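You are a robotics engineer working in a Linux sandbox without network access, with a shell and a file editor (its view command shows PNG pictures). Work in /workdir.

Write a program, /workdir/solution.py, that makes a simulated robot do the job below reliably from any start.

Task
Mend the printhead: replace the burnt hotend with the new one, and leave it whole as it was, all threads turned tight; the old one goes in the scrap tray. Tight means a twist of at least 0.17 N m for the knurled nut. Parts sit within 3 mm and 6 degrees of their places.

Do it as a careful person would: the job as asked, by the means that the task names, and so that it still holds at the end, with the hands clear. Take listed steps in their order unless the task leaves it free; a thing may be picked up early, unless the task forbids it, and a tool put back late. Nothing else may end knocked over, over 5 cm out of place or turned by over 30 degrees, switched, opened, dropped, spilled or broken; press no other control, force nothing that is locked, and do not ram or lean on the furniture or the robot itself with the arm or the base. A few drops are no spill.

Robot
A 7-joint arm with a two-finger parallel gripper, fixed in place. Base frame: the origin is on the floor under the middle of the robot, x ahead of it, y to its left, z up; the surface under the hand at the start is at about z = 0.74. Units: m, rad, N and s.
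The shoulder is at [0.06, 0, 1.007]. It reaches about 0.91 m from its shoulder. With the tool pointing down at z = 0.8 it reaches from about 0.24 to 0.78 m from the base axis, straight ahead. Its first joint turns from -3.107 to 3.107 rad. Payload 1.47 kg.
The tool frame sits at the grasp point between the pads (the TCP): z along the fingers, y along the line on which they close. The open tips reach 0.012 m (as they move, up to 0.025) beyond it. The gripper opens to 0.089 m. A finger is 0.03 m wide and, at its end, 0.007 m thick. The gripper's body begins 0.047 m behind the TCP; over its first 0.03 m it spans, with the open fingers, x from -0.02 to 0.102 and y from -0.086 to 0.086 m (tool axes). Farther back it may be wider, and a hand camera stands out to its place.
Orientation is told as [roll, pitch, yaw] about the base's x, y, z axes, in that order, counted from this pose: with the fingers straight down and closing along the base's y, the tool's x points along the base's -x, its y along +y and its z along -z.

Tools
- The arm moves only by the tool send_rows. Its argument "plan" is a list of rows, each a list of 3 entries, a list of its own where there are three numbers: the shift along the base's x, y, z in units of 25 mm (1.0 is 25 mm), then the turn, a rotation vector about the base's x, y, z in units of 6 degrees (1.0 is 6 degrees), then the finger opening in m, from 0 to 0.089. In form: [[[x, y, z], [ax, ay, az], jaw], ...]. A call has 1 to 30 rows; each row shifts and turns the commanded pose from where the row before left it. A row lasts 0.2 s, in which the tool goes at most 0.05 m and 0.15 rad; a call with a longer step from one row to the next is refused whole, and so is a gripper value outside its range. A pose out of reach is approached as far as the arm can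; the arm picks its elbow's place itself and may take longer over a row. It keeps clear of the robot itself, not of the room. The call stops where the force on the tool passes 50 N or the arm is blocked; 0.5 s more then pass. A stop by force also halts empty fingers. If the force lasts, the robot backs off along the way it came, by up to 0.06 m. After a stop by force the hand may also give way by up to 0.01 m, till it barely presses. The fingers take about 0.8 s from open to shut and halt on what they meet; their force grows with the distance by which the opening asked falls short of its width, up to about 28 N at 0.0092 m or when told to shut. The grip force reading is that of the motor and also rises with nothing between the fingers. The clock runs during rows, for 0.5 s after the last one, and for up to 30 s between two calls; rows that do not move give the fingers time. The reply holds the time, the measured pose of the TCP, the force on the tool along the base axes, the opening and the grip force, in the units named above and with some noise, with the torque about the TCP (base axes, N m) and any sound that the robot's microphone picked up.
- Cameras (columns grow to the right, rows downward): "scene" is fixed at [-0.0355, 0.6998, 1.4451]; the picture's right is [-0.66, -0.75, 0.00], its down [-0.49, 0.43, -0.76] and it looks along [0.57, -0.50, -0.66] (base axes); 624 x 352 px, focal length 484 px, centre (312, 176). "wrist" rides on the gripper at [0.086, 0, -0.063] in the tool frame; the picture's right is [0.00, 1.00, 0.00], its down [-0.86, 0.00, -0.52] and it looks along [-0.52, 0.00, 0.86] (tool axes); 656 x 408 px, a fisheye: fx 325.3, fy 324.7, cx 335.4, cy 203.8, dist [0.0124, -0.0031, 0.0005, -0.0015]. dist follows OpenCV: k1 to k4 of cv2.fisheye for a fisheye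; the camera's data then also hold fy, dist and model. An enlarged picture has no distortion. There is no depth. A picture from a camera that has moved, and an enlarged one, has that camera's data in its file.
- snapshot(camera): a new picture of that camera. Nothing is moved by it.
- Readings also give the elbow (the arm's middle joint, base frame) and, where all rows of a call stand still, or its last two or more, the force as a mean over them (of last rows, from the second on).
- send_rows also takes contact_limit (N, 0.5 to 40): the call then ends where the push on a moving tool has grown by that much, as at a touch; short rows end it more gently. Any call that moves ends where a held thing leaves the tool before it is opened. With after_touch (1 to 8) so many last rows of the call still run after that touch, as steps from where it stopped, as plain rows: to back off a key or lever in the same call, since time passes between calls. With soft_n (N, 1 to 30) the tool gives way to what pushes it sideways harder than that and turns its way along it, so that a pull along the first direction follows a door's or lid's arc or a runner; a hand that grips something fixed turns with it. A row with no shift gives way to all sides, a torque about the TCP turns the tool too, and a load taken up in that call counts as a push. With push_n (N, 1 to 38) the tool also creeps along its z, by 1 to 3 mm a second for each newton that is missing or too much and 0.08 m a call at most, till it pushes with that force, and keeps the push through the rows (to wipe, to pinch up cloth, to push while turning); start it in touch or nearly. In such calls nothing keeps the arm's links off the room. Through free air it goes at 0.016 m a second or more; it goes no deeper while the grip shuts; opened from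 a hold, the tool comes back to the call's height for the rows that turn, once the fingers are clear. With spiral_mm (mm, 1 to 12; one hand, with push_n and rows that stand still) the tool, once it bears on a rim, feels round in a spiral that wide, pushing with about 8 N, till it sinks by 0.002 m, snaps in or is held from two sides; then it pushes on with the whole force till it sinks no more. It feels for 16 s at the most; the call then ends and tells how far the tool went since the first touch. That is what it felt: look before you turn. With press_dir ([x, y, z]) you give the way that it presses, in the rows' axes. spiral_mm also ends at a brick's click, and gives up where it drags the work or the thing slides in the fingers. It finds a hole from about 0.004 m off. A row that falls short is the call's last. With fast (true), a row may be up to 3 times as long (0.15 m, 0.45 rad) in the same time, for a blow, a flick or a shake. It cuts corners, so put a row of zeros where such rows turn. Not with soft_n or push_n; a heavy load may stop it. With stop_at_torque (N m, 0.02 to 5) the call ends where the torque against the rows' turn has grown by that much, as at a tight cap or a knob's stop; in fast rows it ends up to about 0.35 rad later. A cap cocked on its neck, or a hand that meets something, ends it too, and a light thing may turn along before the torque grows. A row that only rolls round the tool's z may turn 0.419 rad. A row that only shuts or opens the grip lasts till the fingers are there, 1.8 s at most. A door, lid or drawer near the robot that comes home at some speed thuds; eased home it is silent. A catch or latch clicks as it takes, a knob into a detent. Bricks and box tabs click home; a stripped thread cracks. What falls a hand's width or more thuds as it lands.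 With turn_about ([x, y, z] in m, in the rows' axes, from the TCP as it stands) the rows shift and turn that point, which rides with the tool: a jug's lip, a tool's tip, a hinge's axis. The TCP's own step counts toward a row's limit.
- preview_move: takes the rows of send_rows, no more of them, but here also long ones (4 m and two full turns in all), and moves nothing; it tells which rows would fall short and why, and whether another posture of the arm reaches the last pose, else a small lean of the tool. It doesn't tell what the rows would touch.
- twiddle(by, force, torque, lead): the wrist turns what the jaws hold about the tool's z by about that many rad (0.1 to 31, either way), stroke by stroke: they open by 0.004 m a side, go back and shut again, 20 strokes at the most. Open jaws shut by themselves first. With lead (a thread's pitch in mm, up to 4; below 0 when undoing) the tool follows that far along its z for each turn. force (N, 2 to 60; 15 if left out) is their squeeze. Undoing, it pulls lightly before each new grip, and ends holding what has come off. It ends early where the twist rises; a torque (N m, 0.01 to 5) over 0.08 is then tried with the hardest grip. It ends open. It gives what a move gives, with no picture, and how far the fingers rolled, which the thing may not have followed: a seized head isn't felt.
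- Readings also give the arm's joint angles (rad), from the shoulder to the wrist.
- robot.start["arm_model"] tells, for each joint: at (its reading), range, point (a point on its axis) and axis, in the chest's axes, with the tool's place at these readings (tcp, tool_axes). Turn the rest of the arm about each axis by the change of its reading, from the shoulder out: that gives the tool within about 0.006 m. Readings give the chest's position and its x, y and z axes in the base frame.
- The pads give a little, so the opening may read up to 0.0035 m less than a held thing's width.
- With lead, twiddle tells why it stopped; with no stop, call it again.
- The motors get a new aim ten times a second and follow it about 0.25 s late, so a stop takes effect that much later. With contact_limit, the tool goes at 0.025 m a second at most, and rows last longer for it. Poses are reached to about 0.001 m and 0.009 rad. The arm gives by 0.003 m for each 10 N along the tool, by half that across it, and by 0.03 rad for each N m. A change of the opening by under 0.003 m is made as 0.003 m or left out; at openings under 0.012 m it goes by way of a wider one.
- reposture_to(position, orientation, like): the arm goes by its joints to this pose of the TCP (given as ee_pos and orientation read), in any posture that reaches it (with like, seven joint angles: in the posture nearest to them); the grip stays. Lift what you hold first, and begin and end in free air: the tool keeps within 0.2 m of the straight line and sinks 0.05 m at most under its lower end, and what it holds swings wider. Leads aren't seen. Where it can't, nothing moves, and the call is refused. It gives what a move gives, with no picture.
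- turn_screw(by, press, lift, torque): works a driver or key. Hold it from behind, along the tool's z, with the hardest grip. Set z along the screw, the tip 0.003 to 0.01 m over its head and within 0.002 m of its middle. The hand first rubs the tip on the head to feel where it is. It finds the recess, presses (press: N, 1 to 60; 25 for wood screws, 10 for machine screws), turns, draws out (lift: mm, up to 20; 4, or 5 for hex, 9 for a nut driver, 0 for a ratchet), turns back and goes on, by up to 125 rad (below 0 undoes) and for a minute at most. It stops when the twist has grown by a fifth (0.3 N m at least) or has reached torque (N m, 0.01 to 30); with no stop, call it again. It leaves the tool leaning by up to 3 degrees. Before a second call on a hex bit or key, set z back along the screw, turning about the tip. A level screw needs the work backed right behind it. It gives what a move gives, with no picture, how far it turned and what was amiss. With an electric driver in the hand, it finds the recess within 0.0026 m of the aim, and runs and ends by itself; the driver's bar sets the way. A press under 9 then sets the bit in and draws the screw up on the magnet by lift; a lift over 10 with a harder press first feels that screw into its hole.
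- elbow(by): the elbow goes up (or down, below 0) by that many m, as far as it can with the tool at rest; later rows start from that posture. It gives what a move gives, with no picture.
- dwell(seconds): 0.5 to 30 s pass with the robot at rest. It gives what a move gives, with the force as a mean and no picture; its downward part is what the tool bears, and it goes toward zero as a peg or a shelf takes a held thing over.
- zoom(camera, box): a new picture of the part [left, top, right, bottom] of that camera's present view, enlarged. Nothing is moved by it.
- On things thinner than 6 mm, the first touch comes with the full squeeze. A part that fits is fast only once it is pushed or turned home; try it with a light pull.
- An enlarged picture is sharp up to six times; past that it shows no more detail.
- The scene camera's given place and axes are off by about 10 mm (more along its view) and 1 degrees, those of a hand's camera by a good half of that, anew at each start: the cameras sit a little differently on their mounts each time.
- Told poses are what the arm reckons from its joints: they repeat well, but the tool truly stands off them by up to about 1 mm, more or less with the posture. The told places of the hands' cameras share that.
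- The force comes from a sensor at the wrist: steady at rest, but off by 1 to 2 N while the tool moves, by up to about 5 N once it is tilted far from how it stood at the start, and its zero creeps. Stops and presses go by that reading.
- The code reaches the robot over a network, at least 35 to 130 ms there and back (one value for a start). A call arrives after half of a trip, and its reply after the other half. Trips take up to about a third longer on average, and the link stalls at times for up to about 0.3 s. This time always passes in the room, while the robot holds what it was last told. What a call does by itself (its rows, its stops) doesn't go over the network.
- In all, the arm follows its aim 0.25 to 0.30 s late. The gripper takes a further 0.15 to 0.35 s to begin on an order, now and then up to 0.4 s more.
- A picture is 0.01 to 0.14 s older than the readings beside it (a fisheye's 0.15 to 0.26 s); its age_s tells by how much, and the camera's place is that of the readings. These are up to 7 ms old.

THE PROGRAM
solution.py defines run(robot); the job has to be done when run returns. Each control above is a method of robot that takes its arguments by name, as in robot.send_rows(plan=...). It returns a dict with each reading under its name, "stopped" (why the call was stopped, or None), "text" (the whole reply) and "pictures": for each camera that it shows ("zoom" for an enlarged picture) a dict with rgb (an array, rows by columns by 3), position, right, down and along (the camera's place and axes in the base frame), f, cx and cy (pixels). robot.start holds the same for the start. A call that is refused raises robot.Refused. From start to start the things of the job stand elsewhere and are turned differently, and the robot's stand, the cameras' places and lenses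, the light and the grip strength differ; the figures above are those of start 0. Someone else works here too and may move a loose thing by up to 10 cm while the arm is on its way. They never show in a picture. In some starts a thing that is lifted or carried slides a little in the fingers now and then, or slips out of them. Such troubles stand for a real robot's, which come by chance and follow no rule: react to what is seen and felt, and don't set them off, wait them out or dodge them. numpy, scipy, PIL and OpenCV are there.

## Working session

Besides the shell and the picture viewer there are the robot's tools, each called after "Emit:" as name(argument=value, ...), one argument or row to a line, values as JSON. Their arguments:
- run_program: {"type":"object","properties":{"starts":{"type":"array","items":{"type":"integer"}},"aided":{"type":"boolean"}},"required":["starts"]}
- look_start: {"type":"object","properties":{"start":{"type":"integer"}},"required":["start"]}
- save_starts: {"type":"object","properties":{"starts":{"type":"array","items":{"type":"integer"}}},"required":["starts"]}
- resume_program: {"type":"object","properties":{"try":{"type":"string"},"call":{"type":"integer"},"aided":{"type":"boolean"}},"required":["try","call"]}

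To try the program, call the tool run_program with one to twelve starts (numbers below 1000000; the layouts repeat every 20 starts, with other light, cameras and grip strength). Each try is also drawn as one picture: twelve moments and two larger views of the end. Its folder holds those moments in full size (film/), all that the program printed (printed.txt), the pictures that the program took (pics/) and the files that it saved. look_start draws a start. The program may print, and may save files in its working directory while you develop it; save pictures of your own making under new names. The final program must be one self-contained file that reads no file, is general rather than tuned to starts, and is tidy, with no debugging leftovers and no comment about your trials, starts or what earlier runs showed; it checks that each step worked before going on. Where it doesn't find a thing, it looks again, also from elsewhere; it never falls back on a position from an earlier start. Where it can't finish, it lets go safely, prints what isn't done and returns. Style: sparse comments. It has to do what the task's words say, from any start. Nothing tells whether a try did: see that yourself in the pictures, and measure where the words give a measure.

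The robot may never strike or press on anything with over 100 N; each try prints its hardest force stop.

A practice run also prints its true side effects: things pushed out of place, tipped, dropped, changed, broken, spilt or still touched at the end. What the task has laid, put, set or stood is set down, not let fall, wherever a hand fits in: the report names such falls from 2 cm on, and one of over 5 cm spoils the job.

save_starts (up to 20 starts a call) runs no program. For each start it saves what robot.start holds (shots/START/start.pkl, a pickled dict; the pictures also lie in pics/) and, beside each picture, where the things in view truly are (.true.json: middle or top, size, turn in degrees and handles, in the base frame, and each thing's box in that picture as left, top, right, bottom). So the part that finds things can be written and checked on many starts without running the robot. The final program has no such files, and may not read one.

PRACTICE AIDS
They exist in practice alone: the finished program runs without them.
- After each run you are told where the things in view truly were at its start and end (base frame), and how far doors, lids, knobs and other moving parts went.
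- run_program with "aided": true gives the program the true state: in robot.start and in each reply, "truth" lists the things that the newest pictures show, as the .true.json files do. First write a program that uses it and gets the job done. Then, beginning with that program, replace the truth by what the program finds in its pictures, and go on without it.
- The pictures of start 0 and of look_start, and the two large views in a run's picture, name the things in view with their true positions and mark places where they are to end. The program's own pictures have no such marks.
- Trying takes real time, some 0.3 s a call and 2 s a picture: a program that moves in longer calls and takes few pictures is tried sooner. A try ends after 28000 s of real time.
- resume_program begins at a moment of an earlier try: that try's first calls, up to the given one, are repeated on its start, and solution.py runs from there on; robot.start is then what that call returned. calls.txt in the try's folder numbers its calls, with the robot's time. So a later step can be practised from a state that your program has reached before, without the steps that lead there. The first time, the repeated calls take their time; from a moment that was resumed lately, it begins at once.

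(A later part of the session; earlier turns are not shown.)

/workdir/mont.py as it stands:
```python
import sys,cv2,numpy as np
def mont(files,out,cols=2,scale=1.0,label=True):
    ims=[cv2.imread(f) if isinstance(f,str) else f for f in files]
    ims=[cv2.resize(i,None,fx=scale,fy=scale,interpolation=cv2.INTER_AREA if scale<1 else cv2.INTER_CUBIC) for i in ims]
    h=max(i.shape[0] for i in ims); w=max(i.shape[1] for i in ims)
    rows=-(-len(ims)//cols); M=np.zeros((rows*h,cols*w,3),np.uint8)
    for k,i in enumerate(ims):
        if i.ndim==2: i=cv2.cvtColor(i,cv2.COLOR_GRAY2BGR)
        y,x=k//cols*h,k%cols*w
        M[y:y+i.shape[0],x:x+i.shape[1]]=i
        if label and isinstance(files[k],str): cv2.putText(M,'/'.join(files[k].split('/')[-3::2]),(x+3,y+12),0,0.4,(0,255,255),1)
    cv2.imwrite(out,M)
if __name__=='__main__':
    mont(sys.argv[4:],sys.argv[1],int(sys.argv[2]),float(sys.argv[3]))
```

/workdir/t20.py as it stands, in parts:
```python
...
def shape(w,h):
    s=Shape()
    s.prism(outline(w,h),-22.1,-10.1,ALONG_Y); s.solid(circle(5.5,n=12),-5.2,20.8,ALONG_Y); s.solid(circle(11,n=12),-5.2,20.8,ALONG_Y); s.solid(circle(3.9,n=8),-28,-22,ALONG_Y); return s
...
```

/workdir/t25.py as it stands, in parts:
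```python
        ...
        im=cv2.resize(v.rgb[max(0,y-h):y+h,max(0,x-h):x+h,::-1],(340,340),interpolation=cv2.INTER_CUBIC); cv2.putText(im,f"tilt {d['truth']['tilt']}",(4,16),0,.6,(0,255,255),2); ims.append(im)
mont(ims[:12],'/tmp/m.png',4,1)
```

```bash
cd /workdir; sed -n 331,640p src/job.py
```

```text
        if view.support(shape, pose, self.bodies()) > SURE:
            self.in_hand = tool.inv * pose
        return view

    # Putting down

    def touch_down(self, goal, beyond, force=2.5):
        """Lowers the held thing till it bears on something; tells how far above the goal that was."""
        arm = self.arm
        arm.lift(goal.p[2] - beyond - arm.pose.p[2], MM, contact_limit=force)
        self.check_hold()
        return arm.pose.p[2] - goal.p[2]

    def let_go(self, pose):
        self.arm.set_jaw(self.grip.opening)
        self.held.pose, self.held, self.tried_places = pose, None, []
        self.arm.lift(HOVER, hold=1)

    def lay(self, target):
        goal = target * self.in_hand.inv
        self.arm.move(goal.raised(5 * MM), 4 * MM, contact_limit=5)
        self.check_hold()
        if self.touch_down(goal, 8 * MM) > 4 * MM:
            raise Setback(f"something is in the way of the {self.held.name}")
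        self.let_go(self.held.levelled(target) if self.grip.use == "turn" else target)

    def free_place(self):
        """A pose on the bare mat at which the held thing can be left and taken up again."""
        thing, bench, home = self.held, self.bench, self.fixture.pose
        hands = [(finger_shape(round(t.grips[0].opening, 3)), t.grips[0].tool(t.pose))
                 for t in self.things if t.grips and t.pose and t is not thing]
        whole = [(t.shape, self.seat(t)) for t in (self.clamp, self.cover, *self.nuts)]
        room, heights = bench.room(self.bodies() + hands), bench.heights(self.bodies() + whole)
        cells = bench.cells[::4, ::4][room[::4, ::4] > 0.02]
        far = np.linalg.norm(cells - home.p, axis=1) + sum(
            np.linalg.norm((cells - place)[:, :2], axis=1) < 0.04 for place in self.tried_places)
        fingers = self.in_hand.inv(finger_points(round(self.grip.opening, 3)))
        footprint = np.r_[box_points(thing.shape)[::3], fingers[::7]]
        rest, options = thing.resting(self.grip.then), []
        for turn in np.array((0, 180, 90, -90, 45, -45, 135, -135)) * DEG:
            pose = at(yaw=home.yaw + turn) * rest
            gaps = bench.read(room, cells[:, None] + pose(footprint)).min(1)
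            costs = far + 10 * (0.02 - gaps).clip(0) + 0.1 * (turn != 0)
            options += [(costs[k], pose.shifted(cells[k])) for k in np.argsort(costs)[:300] if gaps[k] > 3 * MM]
        onward = [grip for grip in thing.grips if grip.use != "move" and grip.suits(rest)]
        for _, pose in sorted(options, key=lambda o: o[0]):
            if self.fits(pose * self.in_hand.inv, self.grip.opening, heights, ROOMY) and any(
                    self.fits(grip.tool(thing.levelled(pose)), grip.opening, heights, ROOMY) for grip in onward):
                return pose
        raise Unfinished(f"there is no room for the {thing.name}")

    def park(self):
        thing = self.held
        for _ in range(4):
            target = self.free_place()
            self.tried_places.append(target.p)
            self.travel((target * self.in_hand.inv).raised(0.03))
            self.regard()
            self.bench.update(self.look(), self.bodies())
            if self.bench.read(self.bench.room(self.bodies()), target(box_points(thing.shape))).min() > 0:
                return self.lay(target)
        raise Setback(f"no bare place was found for the {thing.name}")

    def scrap(self):
        """Lays the held hotend in the tray, as near to its middle as the arm reaches."""
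        tray, thing = self.tray, self.held
        self.locate(tray)
        heights = self.bench.heights(self.bodies())
        options = [(np.linalg.norm(shift) + 0.003 * abs(wrist_angle(pose * self.in_hand.inv)), pose)
                   for shift in grid(0.025, 0.005) for yaw in np.arange(24) * 15 * DEG
                   for pose in [tray.pose * at(*shift[:2], 4 * MM, yaw) * thing.resting()]]
        walls = grow(heights, 6 * MM)
        for _, target in sorted(options, key=lambda o: o[0]):
            goal = target * self.in_hand.inv
            if self.bench.headroom(walls, target(box_points(thing.shape))) > -MM and self.fits(
                    goal, self.grip.opening, walls - MM):
                self.travel(goal.raised(0.035))
                self.regard()
                seen = self.sight(tray, tray.pose)
                if not seen or np.linalg.norm(seen.p - tray.pose.p) > 6 * MM:
                    raise Setback("the scrap tray has moved")
                return self.lay(target)
        raise Unfinished("the scrap tray is out of reach")

    def put_in(self):
        """Lowers the held part into its seat, a nut onto the start of its thread, and lets go."""
        arm, thing = self.arm, self.held
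        heights = self.bench.heights(self.bodies())
        seats = thing.twins(self.seat(thing).raised(THREAD * (thing in self.nuts)))
        target = next((s for s in seats if self.fits(s * self.in_hand.inv, self.grip.opening, heights)), None)
        if not target:
            raise Setback(f"the {thing.name} cannot be put in as it is held")
        self.travel((target * self.in_hand.inv).raised(thing.entry + 8 * MM))
        for attempt in range(6):
            seat = self.as_seen(self.regard(), self.clamp if thing is self.fan else self.fixture) * target
            gap = (self.tuck_in if thing is self.fan else self.lower_in)(seat, attempt)
            if gap < 1.5 * MM:
                return self.let_go(target)
            arm.lift(thing.entry + 4 * MM - gap, 3 * MM)
            self.check_hold()
        raise Setback(f"the {thing.name} did not go in")

    def as_seen(self, view, base):
        """The small shift and turn by which this picture shows the base off its known pose."""
        others = self.bodies(base) + self.load()
        pose = slide([view], base.shape, base.pose, others)
        return pose * base.pose.inv if view.support(base.shape, pose, others) > SURE else Pose()

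    def lower_in(self, seat, attempt):
        """Straight down; tells how far above the seat the part came to rest."""
        arm, thing = self.arm, self.held
        goal = seat * self.in_hand.inv
        above = goal.shifted(seat.R @ NUDGES[attempt]).raised(thing.entry + 3 * MM)
        arm.move(above, 4 * MM)
        arm.settle(above)
        if self.touch_down(goal, 3 * MM, 4) > 1.5 * MM and thing is not self.new:
            arm.call("send_rows", plan=[[[0, 0, 0], [0, 0, 0], 0.0]] * 3, push_n=8, spiral_mm=2)
            self.check_hold()
        return arm.pose.p[2] - goal.p[2]

    def tuck_in(self, seat, attempt):
        """One corner first, against the two walls there, then level; tells the gap that is left."""
        arm, tool = self.arm, self.in_hand.inv
        corner = (seat * at(yaw=PI / 4 + attempt * PI / 2)).R[:, 0]
        tilted = Pose(seat.p, rot(*np.cross((0, 0, 5 * DEG), corner)) @ seat.R)
        start, goal = tilted.shifted(-2.2 * MM * corner) * tool, seat * tool
        arm.move(start.raised(self.held.entry + 4 * MM), 4 * MM)
        self.touch_down(start, MM)
        arm.move(arm.aim.shifted(4.4 * MM * corner), MM)
        arm.move(goal.shifted(2 * MM * corner).raised(MM), 0.7 * MM, contact_limit=12)
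        arm.move(goal.raised(arm.aim.p[2] - goal.p[2]), MM)
        return self.touch_down(goal, 3 * MM, 4)

    # Threads

    def nut_height(self, nut):
        """How far above its seat the nut is on its stud, or None if it is not there."""
        seat, others = self.seat(nut), self.bodies(nut)
        view = self.arm.zoom(seat((0, 0, 0.01)), 0.06)
        shifts = np.array([(x, y, z) for x, y, _ in grid(0.5 * MM, 0.5 * MM) for z in np.arange(-1, 13, 0.4) * MM])
        pose, _ = best_shift(view, nut.shape, [seat], shifts, others)
        pose = refine([view], nut.shape, pose, ON_STUD, others)
        if view.support(nut.shape, pose, others) > SURE:
            nut.pose = seat.raised(pose.p[2] - seat.p[2])
            return pose.p[2] - seat.p[2]
        return None

    def arc(self, nut):
        """The headings between which the hand has room to turn the nut, in the tightening direction."""
        heights, arcs = self.bench.heights(self.bodies(nut)), []
        for side in (-1, 1):
            yaws = azimuth(nut.pose.p) - PI - side * np.arange(2.5, 0.05, -0.1)
            tools = [hand(*self.seat(nut)(nut.grips[0].pose.p), yaw) for yaw in yaws]
            room = np.minimum.accumulate([self.bench.headroom(heights, hand_points(tool, 0.036)) for tool in tools])
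            free = yaws[room > min(0.03, room[8] - MM)]
            arcs.append((len(free) + room[len(free) - 1] if room[8] > 0.01 else 0, free.max(), free.min()))
        score, first, last = max(arcs)
        if not score:
            raise Unfinished("the hand has no room to turn a nut")
        return first, last

    def round_nut(self, nut, yaw):
        return hand(*nut.pose(nut.grips[0].pose.p), yaw)

    def on_stud(self, nut):
        if not nut.pose:
            self.locate(nut)
        if np.linalg.norm(nut.pose.p - self.seat(nut).p) > 0.01:
            return False
        self.grip = nut.grips[0]
        self.travel(self.grip.tool(self.seat(nut), HOVER), self.grip.opening)
        return self.nut_height(nut) is not None

    def stroke(self, nut, start, end, step, torque=None):
        """Grips the nut and turns it from one heading to the other. False if the torque was reached."""
        arm, way = self.arm, np.sign(start - end)
        goal = self.round_nut(nut, start)
        arm.set_jaw(self.grip.opening)
        arm.roll(wrap(heading(arm.aim) - start + way * 0.8) - way * 0.8)
        arm.settle(goal, 0.7 * MM)
        idle = arm.now["ft_torque"][2]
        arm.set_jaw(0)
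        if abs(arm.width - self.grip.width) > 2 * MM:
            arm.set_jaw(self.grip.opening)
            raise Setback("a nut is not on its stud")
        arm.lift(-way * 1.3 * MM)
        limit = {"stop_at_torque": max(0.1, torque + idle - arm.now["ft_torque"][2])} if torque else {}
        went = arm.roll(start - end, step, **limit)
        if not went and "torque" not in arm.stopped:
            arm.set_jaw(self.grip.opening)
            raise Setback(f"the hand could not turn a nut: {arm.stopped}")
        turned = wrap(heading(arm.pose) - start + way * 0.8) - way * 0.8
        height = np.clip(nut.pose.p[2] - self.seat(nut).p[2] + turned / (2 * PI) * PITCH, 0, THREAD)
        nut.pose = self.seat(nut).raised(height)
        return went

    def step_round(self, nut, yaw):
        goal = self.round_nut(nut, yaw)
        self.travel(goal.raised(0.02), self.grip.opening)
        if not self.arm.move(goal, 4 * MM, contact_limit=6):
            raise Setback("the fingers met something at a nut")

    def unscrew(self, nut):
        """Ends with the nut in the fingers."""
        arm, (first, last) = self.arm, self.arc(nut)
        self.step_round(nut, last)
        for count in range(1, 60):
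            self.stroke(nut, last, first, 0.4)
            if nut.pose.p[2] - self.seat(nut).p[2] > THREAD - 1.5 * MM:
                self.held, self.in_hand = nut, arm.pose.inv * nut.pose.raised(MM)
                if arm.lift(4 * MM, MM, contact_limit=4):
                    self.in_hand = self.grip.pose.inv
                    return self.check_hold()
                self.held = None
            if count % 6 == 0:
                arm.set_jaw(self.grip.opening)
                self.nut_height(nut)
        arm.set_jaw(self.grip.opening)
        raise Setback("a nut did not come off")

    def tighten(self, nut):
        arm, (first, last) = self.arm, self.arc(nut)
        self.step_round(nut, first)
        torque = TIGHT
        for count in range(1, 60):
            near = nut.pose.p[2] - self.seat(nut).p[2] < 1.2 * MM
            free = self.stroke(nut, first, last, 0.12 if near else 0.4, SNUG)
            tight = not free and not self.stroke(nut, first, first - 0.7, 0.03, torque)
            if near and not free:
                # A weak grip may slip below the torque asked for.
                torque = max(LEAST_TIGHT, torque - 0.02)
            if tight or count % 6 == 0:
                arm.set_jaw(self.grip.opening)
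                height = self.nut_height(nut)
                if tight and height is not None and height < 1.5 * MM:
                    return
                if tight:
                    raise Setback("a nut jams before it is home")
        arm.set_jaw(self.grip.opening)
        raise Setback("a nut did not get tight")

    # Steps; each can be begun again after a setback

    def take_off(self, part):
        if not self.held:
            if part in self.nuts and self.on_stud(part):
                self.unscrew(part)
            else:
                self.pick(part)
        self.park()

    def discard(self, part):
        if not self.held:
            self.locate(part)
            # Even if it has fallen into the tray, it is set down properly where the hand fits in.
            if self.in_tray(part) and not self.best_grip(part, part.pose):
                return
            self.pick(part)
        self.scrap()
        self.locate(part)
        if not self.in_tray(part):
            raise Setback(f"the {part.name} is not in the tray")

    def in_tray(self, thing):
        return self.tray.pose and (np.abs(self.tray.pose.inv(thing.pose.p)[:2]) < (0.05, 0.04)).all()

    def mount(self, part):
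        for _ in range(6):
            self.fetch(part)
            self.put_in()
            if self.sits_right(part):
                return
        raise Setback(f"the {part.name} does not sit right")

    def sits_right(self, part):
        """The hotend's roll is measured too, as it can roll in its cradle when it is let go."""
        view, others = self.look(part.pose(part.shape.middle), 0.07), self.bodies(part)
        pose, _ = best_shift(view, part.shape, [part.pose], grid(1.5 * MM, 0.5 * MM), others)
        pose = refine([view], part.shape, pose, CRADLED if part.rolls else SEATED, others, pose.R)
        miss = part.pose.to(pose)
        return (view.support(part.shape, pose, others) > SURE and np.linalg.norm(miss[:3]) < 2.5 * MM
                and np.linalg.norm(miss[3:]) < (3.6 if part.rolls else 4.5) * DEG)

    def screw_on(self, nut):
        if self.held or not self.on_stud(nut):
            self.fetch(nut)
            self.put_in()
            if self.nut_height(nut) is None:
                raise Setback("a nut did not stay on its stud")
        self.tighten(nut)

    def withdraw(self):
        """Sets down whatever is held and takes the hand away."""
        arm = self.arm
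        with suppress(Setback, Unfinished):
            if self.held:
                self.park()
        if self.held:
            arm.lift(TABLE - arm.aim.p[2], 3 * MM, contact_limit=3)
        if self.grip:
            arm.set_jaw(max(arm.jaw, self.grip.opening))
        arm.lift(max(0.0, TABLE + 0.22 - arm.aim.p[2]), 0.015)
```

Emit:
run_program(
  starts=[1000,1001,1002,1003,1004,1005,1006,1007,1008,1009],
  aided=false,
)

```text
start 1000: the program ran to its end; ended at 1060 s after 701 calls; force stops 0; side effects: none; picture: runs/046_start1000/film.png
truly, at the start (base frame, m): new hotend middle [0.481, 0.38, 0.751], turned 98.0 degrees; purple clamp middle [0.465, 0.27, 0.774], turned -90.0 degrees; black fan middle [0.465, 0.27, 0.793], turned -90.0 degrees; grey fan cover middle [0.465, 0.27, 0.798], turned -90.0 degrees; knurled nut middle [0.465, 0.303, 0.813], turned -90.0 degrees; knurled nut middle [0.465, 0.237, 0.813], turned -90.0 degrees; burnt hotend middle [0.457, 0.27, 0.769], turned -90.0 degrees; scrap tray top [0.453, 0.48, 0.744], turned -84.0 degrees
truly, at the end (base frame, m): new hotend middle [0.458, 0.27, 0.769], turned -90.0 degrees; purple clamp middle [0.466, 0.271, 0.774], turned -90.0 degrees; black fan middle [0.466, 0.27, 0.793], turned -90.0 degrees; grey fan cover middle [0.465, 0.271, 0.798], turned -90.0 degrees; knurled nut middle [0.465, 0.303, 0.813], turned -152.0 degrees; knurled nut middle [0.465, 0.237, 0.813], turned -151.0 degrees; burnt hotend middle [0.449, 0.48, 0.755], turned -9.0 degrees; scrap tray top [0.453, 0.48, 0.744], turned -84.0 degrees; leaflet middle [0.691, 0.236, 0.873], turned -88.0 degrees; scrap tray middle [0.453, 0.48, 0.753], turned -84.0 degrees
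The hotend is replaced and both nuts are tight.

start 1001: the program ran to its end; ended at 1073 s after 763 calls; force stops 0; side effects: none; picture: runs/046_start1001/film.png
truly, at the start (base frame, m): new hotend middle [0.426, 0.347, 0.751], turned -118.0 degrees; purple clamp middle [0.315, 0.484, 0.774], turned -45.0 degrees; grey fan cover middle [0.315, 0.484, 0.798], turned -45.0 degrees; knurled nut middle [0.291, 0.508, 0.813], turned -45.0 degrees; knurled nut middle [0.338, 0.461, 0.813], turned -45.0 degrees; burnt hotend middle [0.309, 0.479, 0.769], turned -45.0 degrees; scrap tray top [0.201, 0.624, 0.744], turned -18.0 degrees; scrap tray middle [0.201, 0.624, 0.753], turned -18.0 degrees
truly, at the end (base frame, m): new hotend middle [0.31, 0.479, 0.769], turned -45.0 degrees; purple clamp middle [0.315, 0.484, 0.774], turned -45.0 degrees; black fan middle [0.315, 0.485, 0.793], turned -45.0 degrees; grey fan cover middle [0.314, 0.485, 0.798], turned -45.0 degrees; knurled nut middle [0.291, 0.508, 0.813], turned -92.0 degrees; knurled nut middle [0.338, 0.461, 0.813], turned -79.0 degrees; burnt hotend middle [0.2, 0.629, 0.755], turned -92.0 degrees; scrap tray top [0.201, 0.624, 0.744], turned -18.0 degrees; scrap tray middle [0.201, 0.624, 0.753], turned -18.0 degrees; leaflet middle [0.471, 0.66, 0.873], turned -46.0 degrees
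The hotend is replaced and both nuts are tight.

start 1002: the program ran to its end; ended at 999 s after 696 calls; force stops 0; side effects: none; picture: runs/046_start1002/film.png
truly, at the start (base frame, m): new hotend middle [0.365, 0.189, 0.751], turned -139.0 degrees; purple clamp middle [0.465, 0.22, 0.774], turned -90.0 degrees; black fan middle [0.465, 0.22, 0.793], turned -90.0 degrees; grey fan cover middle [0.465, 0.22, 0.798], turned -90.0 degrees; knurled nut middle [0.465, 0.253, 0.813], turned -90.0 degrees; knurled nut middle [0.465, 0.187, 0.813], turned -90.0 degrees; burnt hotend middle [0.458, 0.22, 0.769], turned -90.0 degrees; scrap tray top [0.412, 0.419, 0.744], turned -115.0 degrees; scrap tray middle [0.412, 0.419, 0.753], turned -115.0 degrees
truly, at the end (base frame, m): new hotend middle [0.457, 0.219, 0.769], turned -89.0 degrees; purple clamp middle [0.466, 0.22, 0.774], turned -90.0 degrees; black fan middle [0.465, 0.221, 0.793], turned -90.0 degrees; grey fan cover middle [0.465, 0.22, 0.798], turned -90.0 degrees; knurled nut middle [0.465, 0.253, 0.813], turned -149.0 degrees; knurled nut middle [0.465, 0.187, 0.813], turned -140.0 degrees; burnt hotend middle [0.415, 0.416, 0.755], turned -40.0 degrees; scrap tray top [0.412, 0.419, 0.744], turned -115.0 degrees; leaflet middle [0.69, 0.23, 0.873], turned -87.0 degrees; scrap tray middle [0.412, 0.419, 0.753], turned -115.0 degrees
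The hotend is replaced and both nuts are tight.

start 1003: the program ran to its end; ended at 1007 s after 693 calls; force stops 0; side effects: none; picture: runs/046_start1003/film.png
truly, at the start (base frame, m): new hotend middle [0.13, 0.449, 0.751], turned -119.0 degrees; purple clamp middle [0.173, 0.555, 0.774], turned -45.0 degrees; black fan middle [0.173, 0.555, 0.793], turned -45.0 degrees; grey fan cover middle [0.173, 0.555, 0.798], turned -45.0 degrees; knurled nut middle [0.15, 0.578, 0.813], turned -45.0 degrees; knurled nut middle [0.196, 0.532, 0.813], turned -45.0 degrees; burnt hotend middle [0.168, 0.55, 0.769], turned -45.0 degrees; scrap tray top [-0.003, 0.741, 0.744], turned -31.0 degrees; leaflet middle [0.368, 0.624, 0.873], turned -51.0 degrees
truly, at the end (base frame, m): new hotend middle [0.168, 0.551, 0.769], turned -46.0 degrees; purple clamp middle [0.173, 0.556, 0.774], turned -45.0 degrees; black fan middle [0.173, 0.556, 0.793], turned -45.0 degrees; grey fan cover middle [0.173, 0.556, 0.798], turned -45.0 degrees; knurled nut middle [0.15, 0.578, 0.813], turned -101.0 degrees; knurled nut middle [0.196, 0.532, 0.813], turned -96.0 degrees; burnt hotend middle [-0.007, 0.742, 0.755], turned -32.0 degrees; scrap tray top [-0.003, 0.741, 0.744], turned -31.0 degrees; leaflet middle [0.368, 0.624, 0.873], turned -51.0 degrees; scrap tray middle [-0.003, 0.741, 0.753], turned -31.0 degrees
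The hotend is replaced and both nuts are tight.

start 1004: the program ran to its end; ended at 1003 s after 707 calls; force stops 0; side effects: none; picture: runs/046_start1004/film.png
truly, at the start (base frame, m): new hotend middle [0.235, 0.447, 0.751], turned 104.0 degrees; purple clamp middle [0.35, 0.52, 0.774], turned -45.0 degrees; black fan middle [0.35, 0.52, 0.793], turned -45.0 degrees; grey fan cover middle [0.35, 0.52, 0.798], turned -45.0 degrees; knurled nut middle [0.327, 0.543, 0.813], turned -45.0 degrees; knurled nut middle [0.373, 0.496, 0.813], turned -45.0 degrees; burnt hotend middle [0.345, 0.514, 0.769], turned -45.0 degrees; scrap tray top [0.209, 0.686, 0.744], turned -61.0 degrees; scrap tray middle [0.209, 0.686, 0.753], turned -61.0 degrees; orange filament spool middle [-0.074, 0.845, 0.816], turned -40.0 degrees
truly, at the end (base frame, m): new hotend middle [0.344, 0.514, 0.769], turned -44.0 degrees; purple clamp middle [0.35, 0.519, 0.774], turned -45.0 degrees; black fan middle [0.35, 0.519, 0.793], turned -45.0 degrees; grey fan cover middle [0.35, 0.52, 0.798], turned -45.0 degrees; knurled nut middle [0.327, 0.543, 0.813], turned -90.0 degrees; knurled nut middle [0.373, 0.496, 0.813], turned -81.0 degrees; burnt hotend middle [0.207, 0.686, 0.755], turned 14.0 degrees; scrap tray top [0.209, 0.686, 0.744], turned -61.0 degrees; leaflet middle [0.462, 0.701, 0.873], turned -45.0 degrees; scrap tray middle [0.209, 0.686, 0.753], turned -61.0 degrees
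The hotend is replaced and both nuts are tight.

start 1005: the program ran to its end; ended at 1264 s after 892 calls; force stops 0; side effects: none; picture: runs/046_start1005/film.png
truly, at the start (base frame, m): new hotend middle [0.044, 0.571, 0.751], turned -159.0 degrees; purple clamp middle [0.244, 0.484, 0.774], turned -45.0 degrees; black fan middle [0.244, 0.484, 0.793], turned -45.0 degrees; grey fan cover middle [0.244, 0.484, 0.798], turned -45.0 degrees; knurled nut middle [0.221, 0.508, 0.813], turned -45.0 degrees; knurled nut middle [0.267, 0.461, 0.813], turned -45.0 degrees; burnt hotend middle [0.239, 0.479, 0.769], turned -45.0 degrees; scrap tray top [0.099, 0.691, 0.744], turned -41.0 degrees; leaflet middle [0.402, 0.639, 0.873], turned -46.0 degrees; scrap tray middle [0.099, 0.691, 0.753], turned -41.0 degrees
truly, at the end (base frame, m): new hotend middle [0.238, 0.48, 0.769], turned -45.0 degrees; purple clamp middle [0.244, 0.484, 0.774], turned -45.0 degrees; black fan middle [0.244, 0.484, 0.793], turned -45.0 degrees; grey fan cover middle [0.244, 0.484, 0.798], turned -45.0 degrees; knurled nut middle [0.221, 0.508, 0.813], turned -97.0 degrees; knurled nut middle [0.267, 0.461, 0.813], turned -85.0 degrees; burnt hotend middle [0.102, 0.694, 0.755], turned 34.0 degrees; scrap tray top [0.099, 0.691, 0.744], turned -41.0 degrees; leaflet middle [0.402, 0.639, 0.873], turned -46.0 degrees; scrap tray middle [0.099, 0.691, 0.753], turned -41.0 degrees
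The hotend is replaced and both nuts are tight.

start 1006: the program ran to its end; ended at 1109 s after 752 calls; force stops 0; side effects: none; picture: runs/046_start1006/film.png
truly, at the start (base frame, m): new hotend middle [0.258, -0.226, 0.751], turned 62.0 degrees; purple clamp middle [0.414, -0.244, 0.774], turned -135.0 degrees; grey fan cover middle [0.414, -0.244, 0.798], turned -135.0 degrees; knurled nut middle [0.437, -0.221, 0.813], turned -135.0 degrees; knurled nut middle [0.39, -0.267, 0.813], turned -135.0 degrees; burnt hotend middle [0.408, -0.239, 0.769], turned -135.0 degrees; scrap tray top [0.548, -0.045, 0.744], turned -135.0 degrees; leaflet middle [0.489, -0.45, 0.873], turned -142.0 degrees
truly, at the end (base frame, m): new hotend middle [0.409, -0.238, 0.769], turned -135.0 degrees; purple clamp middle [0.413, -0.244, 0.774], turned -135.0 degrees; black fan middle [0.413, -0.244, 0.793], turned -135.0 degrees; grey fan cover middle [0.413, -0.244, 0.798], turned -135.0 degrees; knurled nut middle [0.437, -0.221, 0.813], turned 176.0 degrees; knurled nut middle [0.39, -0.267, 0.813], turned -174.0 degrees; burnt hotend middle [0.545, -0.041, 0.755], turned -61.0 degrees; scrap tray top [0.548, -0.045, 0.744], turned -135.0 degrees; leaflet middle [0.489, -0.45, 0.873], turned -142.0 degrees; scrap tray middle [0.548, -0.045, 0.753], turned -135.0 degrees
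The hotend is replaced and both nuts are tight.

start 1007: the program ran to its end; ended at 1027 s after 711 calls; force stops 0; side effects: none; picture: runs/046_start1007/film.png
truly, at the start (base frame, m): new hotend middle [0.536, 0.034, 0.751], turned 45.0 degrees; purple clamp middle [0.465, 0.17, 0.774], turned -90.0 degrees; black fan middle [0.465, 0.17, 0.793], turned -90.0 degrees; grey fan cover middle [0.465, 0.17, 0.798], turned -90.0 degrees; knurled nut middle [0.465, 0.203, 0.813], turned -90.0 degrees; knurled nut middle [0.465, 0.137, 0.813], turned -90.0 degrees; burnt hotend middle [0.458, 0.17, 0.769], turned -90.0 degrees; scrap tray top [0.386, 0.324, 0.744], turned -113.0 degrees; scrap tray middle [0.386, 0.324, 0.753], turned -113.0 degrees; orange filament spool middle [0.395, 0.7, 0.816], turned -85.0 degrees; leaflet middle [0.684, 0.202, 0.873], turned -92.0 degrees
truly, at the end (base frame, m): new hotend middle [0.458, 0.17, 0.769], turned -90.0 degrees; purple clamp middle [0.465, 0.17, 0.774], turned -90.0 degrees; black fan middle [0.464, 0.17, 0.793], turned -90.0 degrees; grey fan cover middle [0.466, 0.169, 0.798], turned -90.0 degrees; knurled nut middle [0.465, 0.203, 0.813], turned -144.0 degrees; knurled nut middle [0.465, 0.137, 0.813], turned -141.0 degrees; burnt hotend middle [0.384, 0.328, 0.755], turned -39.0 degrees; scrap tray top [0.386, 0.324, 0.744], turned -113.0 degrees; leaflet middle [0.684, 0.202, 0.873], turned -92.0 degrees; scrap tray middle [0.386, 0.324, 0.753], turned -113.0 degrees
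The hotend is replaced and both nuts are tight.

start 1008: the program ran to its end; ended at 686 s after 438 calls; force stops 0; side effects: none; picture: runs/046_start1008/film.png
truly, at the start (base frame, m): new hotend middle [0.464, 0.051, 0.751], turned 70.0 degrees; purple clamp middle [0.465, 0.27, 0.774], turned -90.0 degrees; black fan middle [0.465, 0.27, 0.793], turned -90.0 degrees; grey fan cover middle [0.465, 0.27, 0.798], turned -90.0 degrees; knurled nut middle [0.465, 0.303, 0.813], turned -90.0 degrees; knurled nut middle [0.465, 0.237, 0.813], turned -90.0 degrees; burnt hotend middle [0.458, 0.27, 0.769], turned -90.0 degrees; scrap tray top [0.457, 0.416, 0.744], turned -55.0 degrees
truly, at the end (base frame, m): new hotend middle [0.464, 0.051, 0.751], turned 70.0 degrees; purple clamp middle [0.341, 0.259, 0.756], turned -90.0 degrees; black fan middle [0.413, 0.114, 0.747], turned -90.0 degrees; grey fan cover middle [0.349, 0.354, 0.748], turned -90.0 degrees; knurled nut middle [0.406, 0.17, 0.747], turned -136.0 degrees; knurled nut middle [0.518, 0.169, 0.747], turned -131.0 degrees; burnt hotend middle [0.498, 0.411, 0.755], turned -108.0 degrees; scrap tray top [0.462, 0.419, 0.744], turned -54.0 degrees; scrap tray middle [0.462, 0.419, 0.753], turned -54.0 degrees; leaflet middle [0.682, 0.301, 0.873], turned -92.0 degrees; orange filament spool middle [0.395, 0.8, 0.816], turned -85.0 degrees
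Stopped: the fingers met something at the burnt hotend. Not done: put the burnt hotend in the scrap tray; fit the new hotend; fit the clamp; fit the fan; fit the fan cover; screw the right nut on tight; screw the left nut on tight.

start 1009: the program ran to its end; ended at 1037 s after 700 calls; force stops 0; side effects: none; picture: runs/046_start1009/film.png
truly, at the start (base frame, m): new hotend middle [0.396, -0.003, 0.751], turned -103.0 degrees; purple clamp middle [0.465, 0.12, 0.774], turned -90.0 degrees; black fan middle [0.465, 0.12, 0.793], turned -90.0 degrees; grey fan cover middle [0.465, 0.12, 0.798], turned -90.0 degrees; knurled nut middle [0.465, 0.153, 0.813], turned -90.0 degrees; knurled nut middle [0.465, 0.087, 0.813], turned -90.0 degrees; burnt hotend middle [0.458, 0.12, 0.769], turned -90.0 degrees; scrap tray top [0.45, 0.291, 0.744], turned -109.0 degrees; leaflet middle [0.687, 0.13, 0.873], turned -93.0 degrees
truly, at the end (base frame, m): new hotend middle [0.457, 0.119, 0.769], turned -90.0 degrees; purple clamp middle [0.465, 0.12, 0.774], turned -90.0 degrees; black fan middle [0.465, 0.121, 0.793], turned -90.0 degrees; grey fan cover middle [0.465, 0.12, 0.798], turned -90.0 degrees; knurled nut middle [0.465, 0.153, 0.813], turned -141.0 degrees; knurled nut middle [0.465, 0.087, 0.813], turned -129.0 degrees; burnt hotend middle [0.453, 0.291, 0.755], turned -34.0 degrees; scrap tray top [0.45, 0.291, 0.744], turned -109.0 degrees; scrap tray middle [0.45, 0.291, 0.753], turned -109.0 degrees; leaflet middle [0.687, 0.13, 0.873], turned -93.0 degrees
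The hotend is replaced and both nuts are tight.
```

View /workdir/runs/046_start1008/film.png

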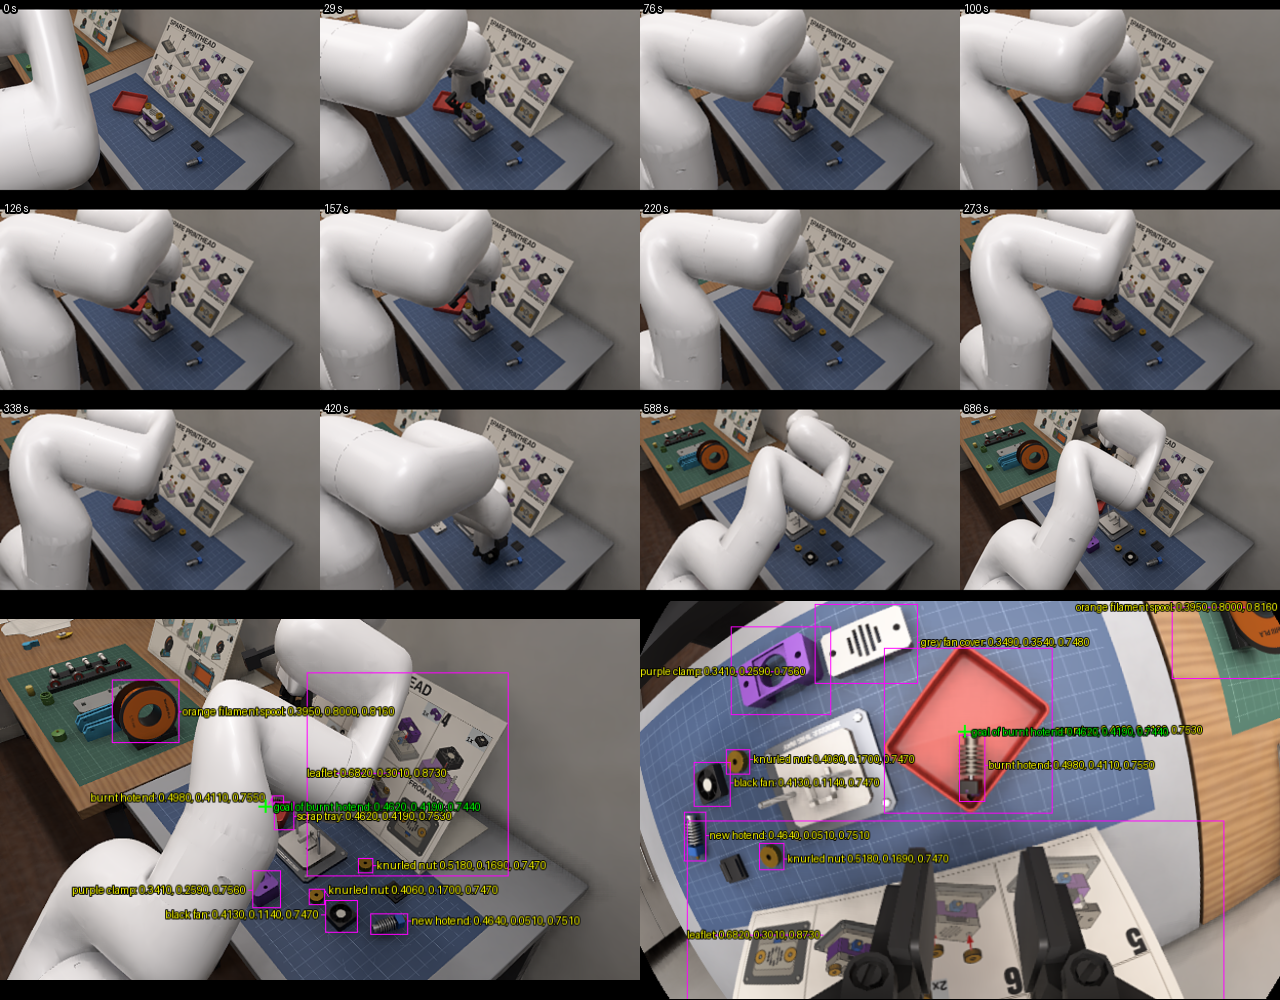

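```bash
cd /workdir; cp solution.py final_v1.py; head -3 runs/046_start1008/calls.txt | cut -c1-300; awk 'NR>=285' runs/046_start1008/calls.txt | cut -c1-170 | head -160; ls runs/046_start1008/pics | tail -50 | tr '\n' ' '
```

```text
1 5.0 s reposture_to
2 6.1 s send_rows
3 6.2 s snapshot
285 420.0 s send_rows
286 422.4 s send_rows
287 423.7 s send_rows
288 425.3 s send_rows
289 426.2 s send_rows
290 429.3 s send_rows
291 429.4 s zoom
292 430.7 s send_rows
293 432.8 s send_rows
294 432.9 s zoom
295 434.1 s send_rows
296 435.0 s send_rows
297 435.9 s send_rows
298 436.7 s send_rows
299 437.6 s send_rows
300 439.4 s send_rows
301 440.9 s send_rows
302 443.1 s send_rows
303 445.7 s send_rows
304 445.9 s zoom
305 446.4 s snapshot
306 448.5 s send_rows
307 451.0 s send_rows
308 452.2 s send_rows
309 453.9 s send_rows
310 457.6 s send_rows
311 457.8 s zoom
312 459.2 s send_rows
313 459.4 s zoom
314 460.5 s send_rows
315 462.6 s send_rows
316 462.8 s zoom
317 463.9 s send_rows
318 464.8 s send_rows
319 465.6 s send_rows
320 466.5 s send_rows
321 467.4 s send_rows
322 468.8 s send_rows
323 470.3 s send_rows
324 472.2 s send_rows
325 477.0 s send_rows
326 479.3 s send_rows
327 480.6 s send_rows
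328 480.8 s snapshot
329 482.9 s send_rows
330 484.6 s send_rows
331 484.7 s zoom
332 487.8 s send_rows
333 487.9 s zoom
334 497.3 s send_rows
335 499.6 s send_rows
336 499.7 s zoom
337 501.1 s send_rows
338 501.5 s zoom
339 502.8 s send_rows
340 504.5 s send_rows
341 505.8 s send_rows
342 508.7 s send_rows
343 510.6 s send_rows
344 510.8 s snapshot
345 512.9 s send_rows
346 514.5 s send_rows
347 514.6 s zoom
348 517.7 s send_rows
349 517.9 s zoom
350 527.5 s send_rows
351 530.6 s send_rows
352 530.7 s zoom
353 532.2 s send_rows
354 532.4 s zoom
355 533.6 s send_rows
356 535.3 s send_rows
357 536.4 s send_rows
358 538.9 s send_rows
359 541.0 s send_rows
360 541.1 s snapshot
361 543.2 s send_rows
362 544.9 s send_rows
363 545.0 s zoom
364 548.1 s send_rows
365 548.3 s zoom
366 557.3 s send_rows
367 561.0 s send_rows
368 561.1 s zoom
369 562.6 s send_rows
370 562.8 s zoom
371 564.0 s send_rows
372 565.5 s send_rows
373 566.6 s send_rows
374 569.5 s send_rows
375 571.4 s send_rows
376 571.5 s snapshot
377 573.7 s send_rows
378 575.3 s send_rows
379 575.5 s zoom
380 578.6 s send_rows
381 578.7 s zoom
382 588.1 s send_rows
383 590.4 s send_rows
384 590.5 s zoom
385 592.0 s send_rows
386 592.2 s zoom
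387 593.4 s send_rows
388 595.0 s send_rows
389 596.0 s send_rows
390 598.3 s send_rows
391 600.6 s send_rows
392 600.7 s snapshot
393 602.8 s send_rows
394 604.5 s send_rows
395 604.7 s zoom
396 607.8 s send_rows
397 607.9 s zoom
398 616.5 s send_rows
399 619.2 s send_rows
400 619.3 s zoom
401 620.8 s send_rows
402 620.9 s zoom
403 622.1 s send_rows
404 623.6 s send_rows
405 624.7 s send_rows
406 627.2 s send_rows
407 629.3 s send_rows
408 629.4 s snapshot
409 631.6 s send_rows
410 633.3 s send_rows
411 633.4 s zoom
412 636.5 s send_rows
413 636.7 s zoom
414 645.5 s send_rows
415 649.1 s send_rows
416 649.3 s zoom
417 650.8 s send_rows
418 650.9 s zoom
419 652.1 s send_rows
420 653.7 s send_rows
421 654.8 s send_rows
422 657.6 s send_rows
423 659.5 s send_rows
424 659.6 s snapshot
425 661.8 s send_rows
426 663.5 s send_rows
427 663.6 s zoom
428 666.7 s send_rows
429 666.9 s zoom
430 675.2 s send_rows
431 677.5 s send_rows
432 677.6 s zoom
433 679.1 s send_rows
434 679.2 s zoom
435 680.4 s send_rows
436 682.1 s send_rows
437 683.3 s send_rows
438 686.1 s send_rows
404_wrist.json 404_wrist.png 407_zoom.json 407_zoom.png 409_zoom.json 409_zoom.png 413_zoom.json 413_zoom.png 415_zoom.json 415_zoom.png 421_wrist.json 421_wrist.png 424_zoom.json 424_zoom.png 426_zoom.json 426_zoom.png 430_zoom.json 430_zoom.png 432_zoom.json 432_zoom.png 438_wrist.json 438_wrist.png 441_zoom.json 441_zoom.png 443_zoom.json 443_zoom.png 447_zoom.json 447_zoom.png 449_zoom.json 449_zoom.png 455_wrist.json 455_wrist.png 458_zoom.json 458_zoom.png 460_zoom.json 460_zoom.png 463_zoom.json 463_zoom.png 465_zoom.json 465_zoom.png 472_wrist.json 472_wrist.png 475_zoom.json 475_zoom.png 477_zoom.json 477_zoom.png 480_zoom.json 480_zoom.png 482_zoom.json 482_zoom.png 
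```

```bash
cd /workdir; python3 - <<'E'
import glob,os,cv2,json,numpy as np
from vt import mont
ps=sorted(glob.glob('runs/046_start1008/pics/*.png'),key=lambda p:int(os.path.basename(p).split('_')[0]))
ps=[p for p in ps if 335<=int(os.path.basename(p).split('_')[0])<=400]
ims=[]
for p in ps[:12]:
    im=cv2.imread(p); s=330/im.shape[0]; im=cv2.resize(im,None,fx=s,fy=s,interpolation=cv2.INTER_AREA)
    c=np.zeros((330,400,3),np.uint8); x=max(0,(im.shape[1]-400)//2); im=im[:330,x:x+400]; c[:im.shape[0],:im.shape[1]]=im
    cv2.putText(c,os.path.basename(p),(4,16),0,0.55,(0,255,255),1); ims.append(c)
while len(ims)%4: ims.append(np.zeros_like(ims[0]))
cv2.imwrite('/tmp/m.png',np.vstack([np.hstack(ims[i:i+4]) for i in range(0,len(ims),4)]))
print([os.path.basename(p) for p in ps])
E
cat src/things.py
```

```text
['345_zoom.png', '346_wrist.png', '352_zoom.png', '354_zoom.png', '357_zoom.png', '370_wrist.png', '373_zoom.png', '375_zoom.png', '379_zoom.png', '381_zoom.png', '387_wrist.png', '390_zoom.png', '392_zoom.png', '396_zoom.png', '398_zoom.png']
# Things

DOWN = np.diag([-1.0, 1.0, -1.0])


def hand(x, y, z, yaw=0.0, lean=0.0):
    """A pose of the tool; a lean lifts its camera."""
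    return Pose((x, y, z), rot(z=yaw) @ DOWN @ rot(y=lean))


class Grip:
    """The tool's pose in a thing's axes. Its use is to "seat" the thing, to "turn" it over or just to "move" it.

    The thing is taken with its axis `up` upward and laid down with `then` upward.
    """

    def __init__(self, use, cost, pose, width, up, then, rolls):
        self.use, self.cost, self.pose, self.width, self.up, self.then = use, cost, pose, width, up, then
        self.opening, self.rolls = width + 11 * MM, rolls

    def squared(self, pose):
        """A thing that rolls about its y is gripped from above however it has rolled."""
        return pose * Pose(R=rot(y=np.arctan2(pose.R[2, 0], pose.R[2, 2]))) if self.rolls else pose

    def suits(self, pose):
        return self.squared(pose).R[2] @ self.up > np.cos(40 * DEG)

    def tool(self, pose, above=0.0):
        return self.squared(pose) * self.pose.shifted(above * self.up)


class Thing:
    """Looks the same every 1/turns of a turn; seat is its place on the fixture, entry the way down to it."""

    def __init__(self, name, shape, turns, seat=None, entry=0.0, rolls=False):
        self.name, self.shape, self.seat, self.entry, self.rolls = name, shape, seat, entry, rolls
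        self.symmetries = [at(yaw=2 * PI * k / turns) for k in range(turns)]
        self.yaws = np.arange(0, 2 * PI / turns, 15 * DEG)
        self.ups, self.grips = [Z], []
        # Poses for which it is easily mistaken.
        self.aliases = [Pose(shape.middle, rot(x=PI)) * Pose(-shape.middle)]
        self.pose = self.last = None
        self.searched = deque(maxlen=18)

    def lose(self, pose):
        """Its pose is no longer known; that one was the last."""
        self.pose, self.last = None, pose

    def twins(self, pose):
        return [pose * symmetry for symmetry in self.symmetries]

    def resting(self, up=Z):
        """Its pose on a floor through the origin, that axis upward."""
        return Pose((0, 0, -(self.shape.corners @ up).min()), righting(up))

    def levelled(self, pose):
        """The nearest pose in which it lies flat on the table."""
        up = max((s.R @ up for up in self.ups for s in self.symmetries), key=lambda up: pose.R[2] @ up)
        R = righting(pose.R @ up) @ pose.R
        x, y, _ = pose(self.shape.middle) - R @ self.shape.middle
        return Pose((x, y, TABLE + self.resting(up).p[2]), R)

    def add_grip(self, use, cost, point, width, up=Z, side=-X, lean=0, turn=0, depth=4, along=0):
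        """The tips go that deep past the point and the camera stands on that side; in mm and degrees."""
        reach, then = tip_reach(width * MM), np.cos(turn * DEG) * up + np.sin(turn * DEG) * side
        axes = np.c_[side, np.cross(side, up), -up] @ rot(y=lean * DEG)
        pose = Pose((point + along * side) * MM, axes) * at(z=depth * MM - reach)
        for axis, way in ((up, up), (then, side * (turn > 0))):
            clearance = (pose([(-0.0155, 0, reach), (0.0155, 0, reach)]) @ axis).min() + self.resting(axis).p[2]
            pose = pose.shifted(way * max(0, 2 * MM - clearance))
        x, _, z = pose.inv(np.array(point) * MM)
        bites = use != "move" or abs(x) < 13.5 * MM and z < reach + 1.5 * MM
        if bites and pose.inv(self.shape.corners)[:, 2].min() > -0.04:
            self.grips += [Grip(use, cost + abs(s.yaw), s * pose, width * MM, s.R @ up, s.R @ then, self.rolls)
                           for s in self.symmetries]

    def add_spare_grips(self, point, size, falls=(), lean=30, turn=90):
        """For a thing that has fallen; falls pairs each axis that may then be up with the one to turn up next."""
        def add(use, cost, point, up, side, *posture):
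            across = np.abs(np.cross(up, side))
            if across @ size < 70:
                point = point * (1 - across) + self.shape.middle / MM * across
                self.add_grip(use, cost + across @ size / 10, point, across @ size, up, side, *posture)

        for up, then in falls:
            self.ups.append(up)
            add("turn", 0, point, up, then, -lean, turn)
        sides, tips = (X, -X, Y, -Y, Z, -Z), (0, 15, -15, 30, -30)
        for up, side, along, depth, tip in product(self.ups, sides, (0, -7, 7), (4, 0), tips):
            if up @ side == 0:
                add("move", 60 + abs(along) + abs(tip) + 8 * (4 - depth), point, up, side, tip, 0, depth, along)


def make_things():
    cradle = at(0, -7.7 * MM, 29 * MM)
    nuts = [Thing(name, nut_shape(), 24, at(side * STUD_X * MM, 0, 66 * MM), 4.5 * MM)
            for name, side in (("right nut", 1), ("left nut", -1))]
    cover = Thing("fan cover", cover_shape(), 2, at(z=50 * MM), 27 * MM)
    fan = Thing("fan", fan_shape(), 4, at(z=46 * MM), 4 * MM)
    clamp = Thing("clamp", clamp_shape(), 2, at(z=18 * MM), 59 * MM)
    burnt = Thing("burnt hotend", hotend_shape("dark", "other"), 1, cradle, rolls=True)
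    new = Thing("new hotend", hotend_shape("blue", "other"), 1, cradle, 12 * MM, rolls=True)
    for thing, height, width in [(nut, 8, 25) for nut in nuts] + [(cover, 8.6, 46), (fan, 11.2, 40), (clamp, 27.6, 46)]:
        for lean in (0, 15):
            thing.add_grip("seat", lean, (0, 0, height + lean / 10), width, lean=lean)
    for hotend, best in ((burnt, 20), (new, 0)):
        hotend.aliases = [at(y=(k * FIN_PITCH + 15.6 * flip) * MM, yaw=PI * flip)
                          for k in range(-2, 3) for flip in (0, 1)]
        # By the heater block, which squares it between the fingers.
        for lean in (0, 10, 20):
            hotend.add_grip("seat", abs(lean - best) / 10, (0, -24, 0), 18, side=Y, lean=lean)
        for lean in (0, -10):
            hotend.add_grip("move", 30 - lean / 10, (0, -24, 0), 18, side=-Y, lean=lean)
        hotend.add_spare_grips(np.array((0, 8, 0)), (22, 61, 22))
    flat, tall = [(-Z, X), (X, Z)], [(-Z, X), (X, Z), (Y, X)]
    for nut in nuts:
        nut.add_spare_grips(np.array((0, 0, 8.5)), (25, 25, 14), flat, 20, 75)
    cover.add_spare_grips(np.array((30, 8, 8)), (84, 46, 16), tall)
    fan.add_spare_grips(np.array((8, 0, 7.5)), (40, 40, 15), flat)
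    clamp.add_spare_grips(np.array((30, 8, 16)), (84, 46, 32), tall)
    return nuts, cover, fan, clamp, burnt, new, Thing("scrap tray", tray_shape(), 2)
```

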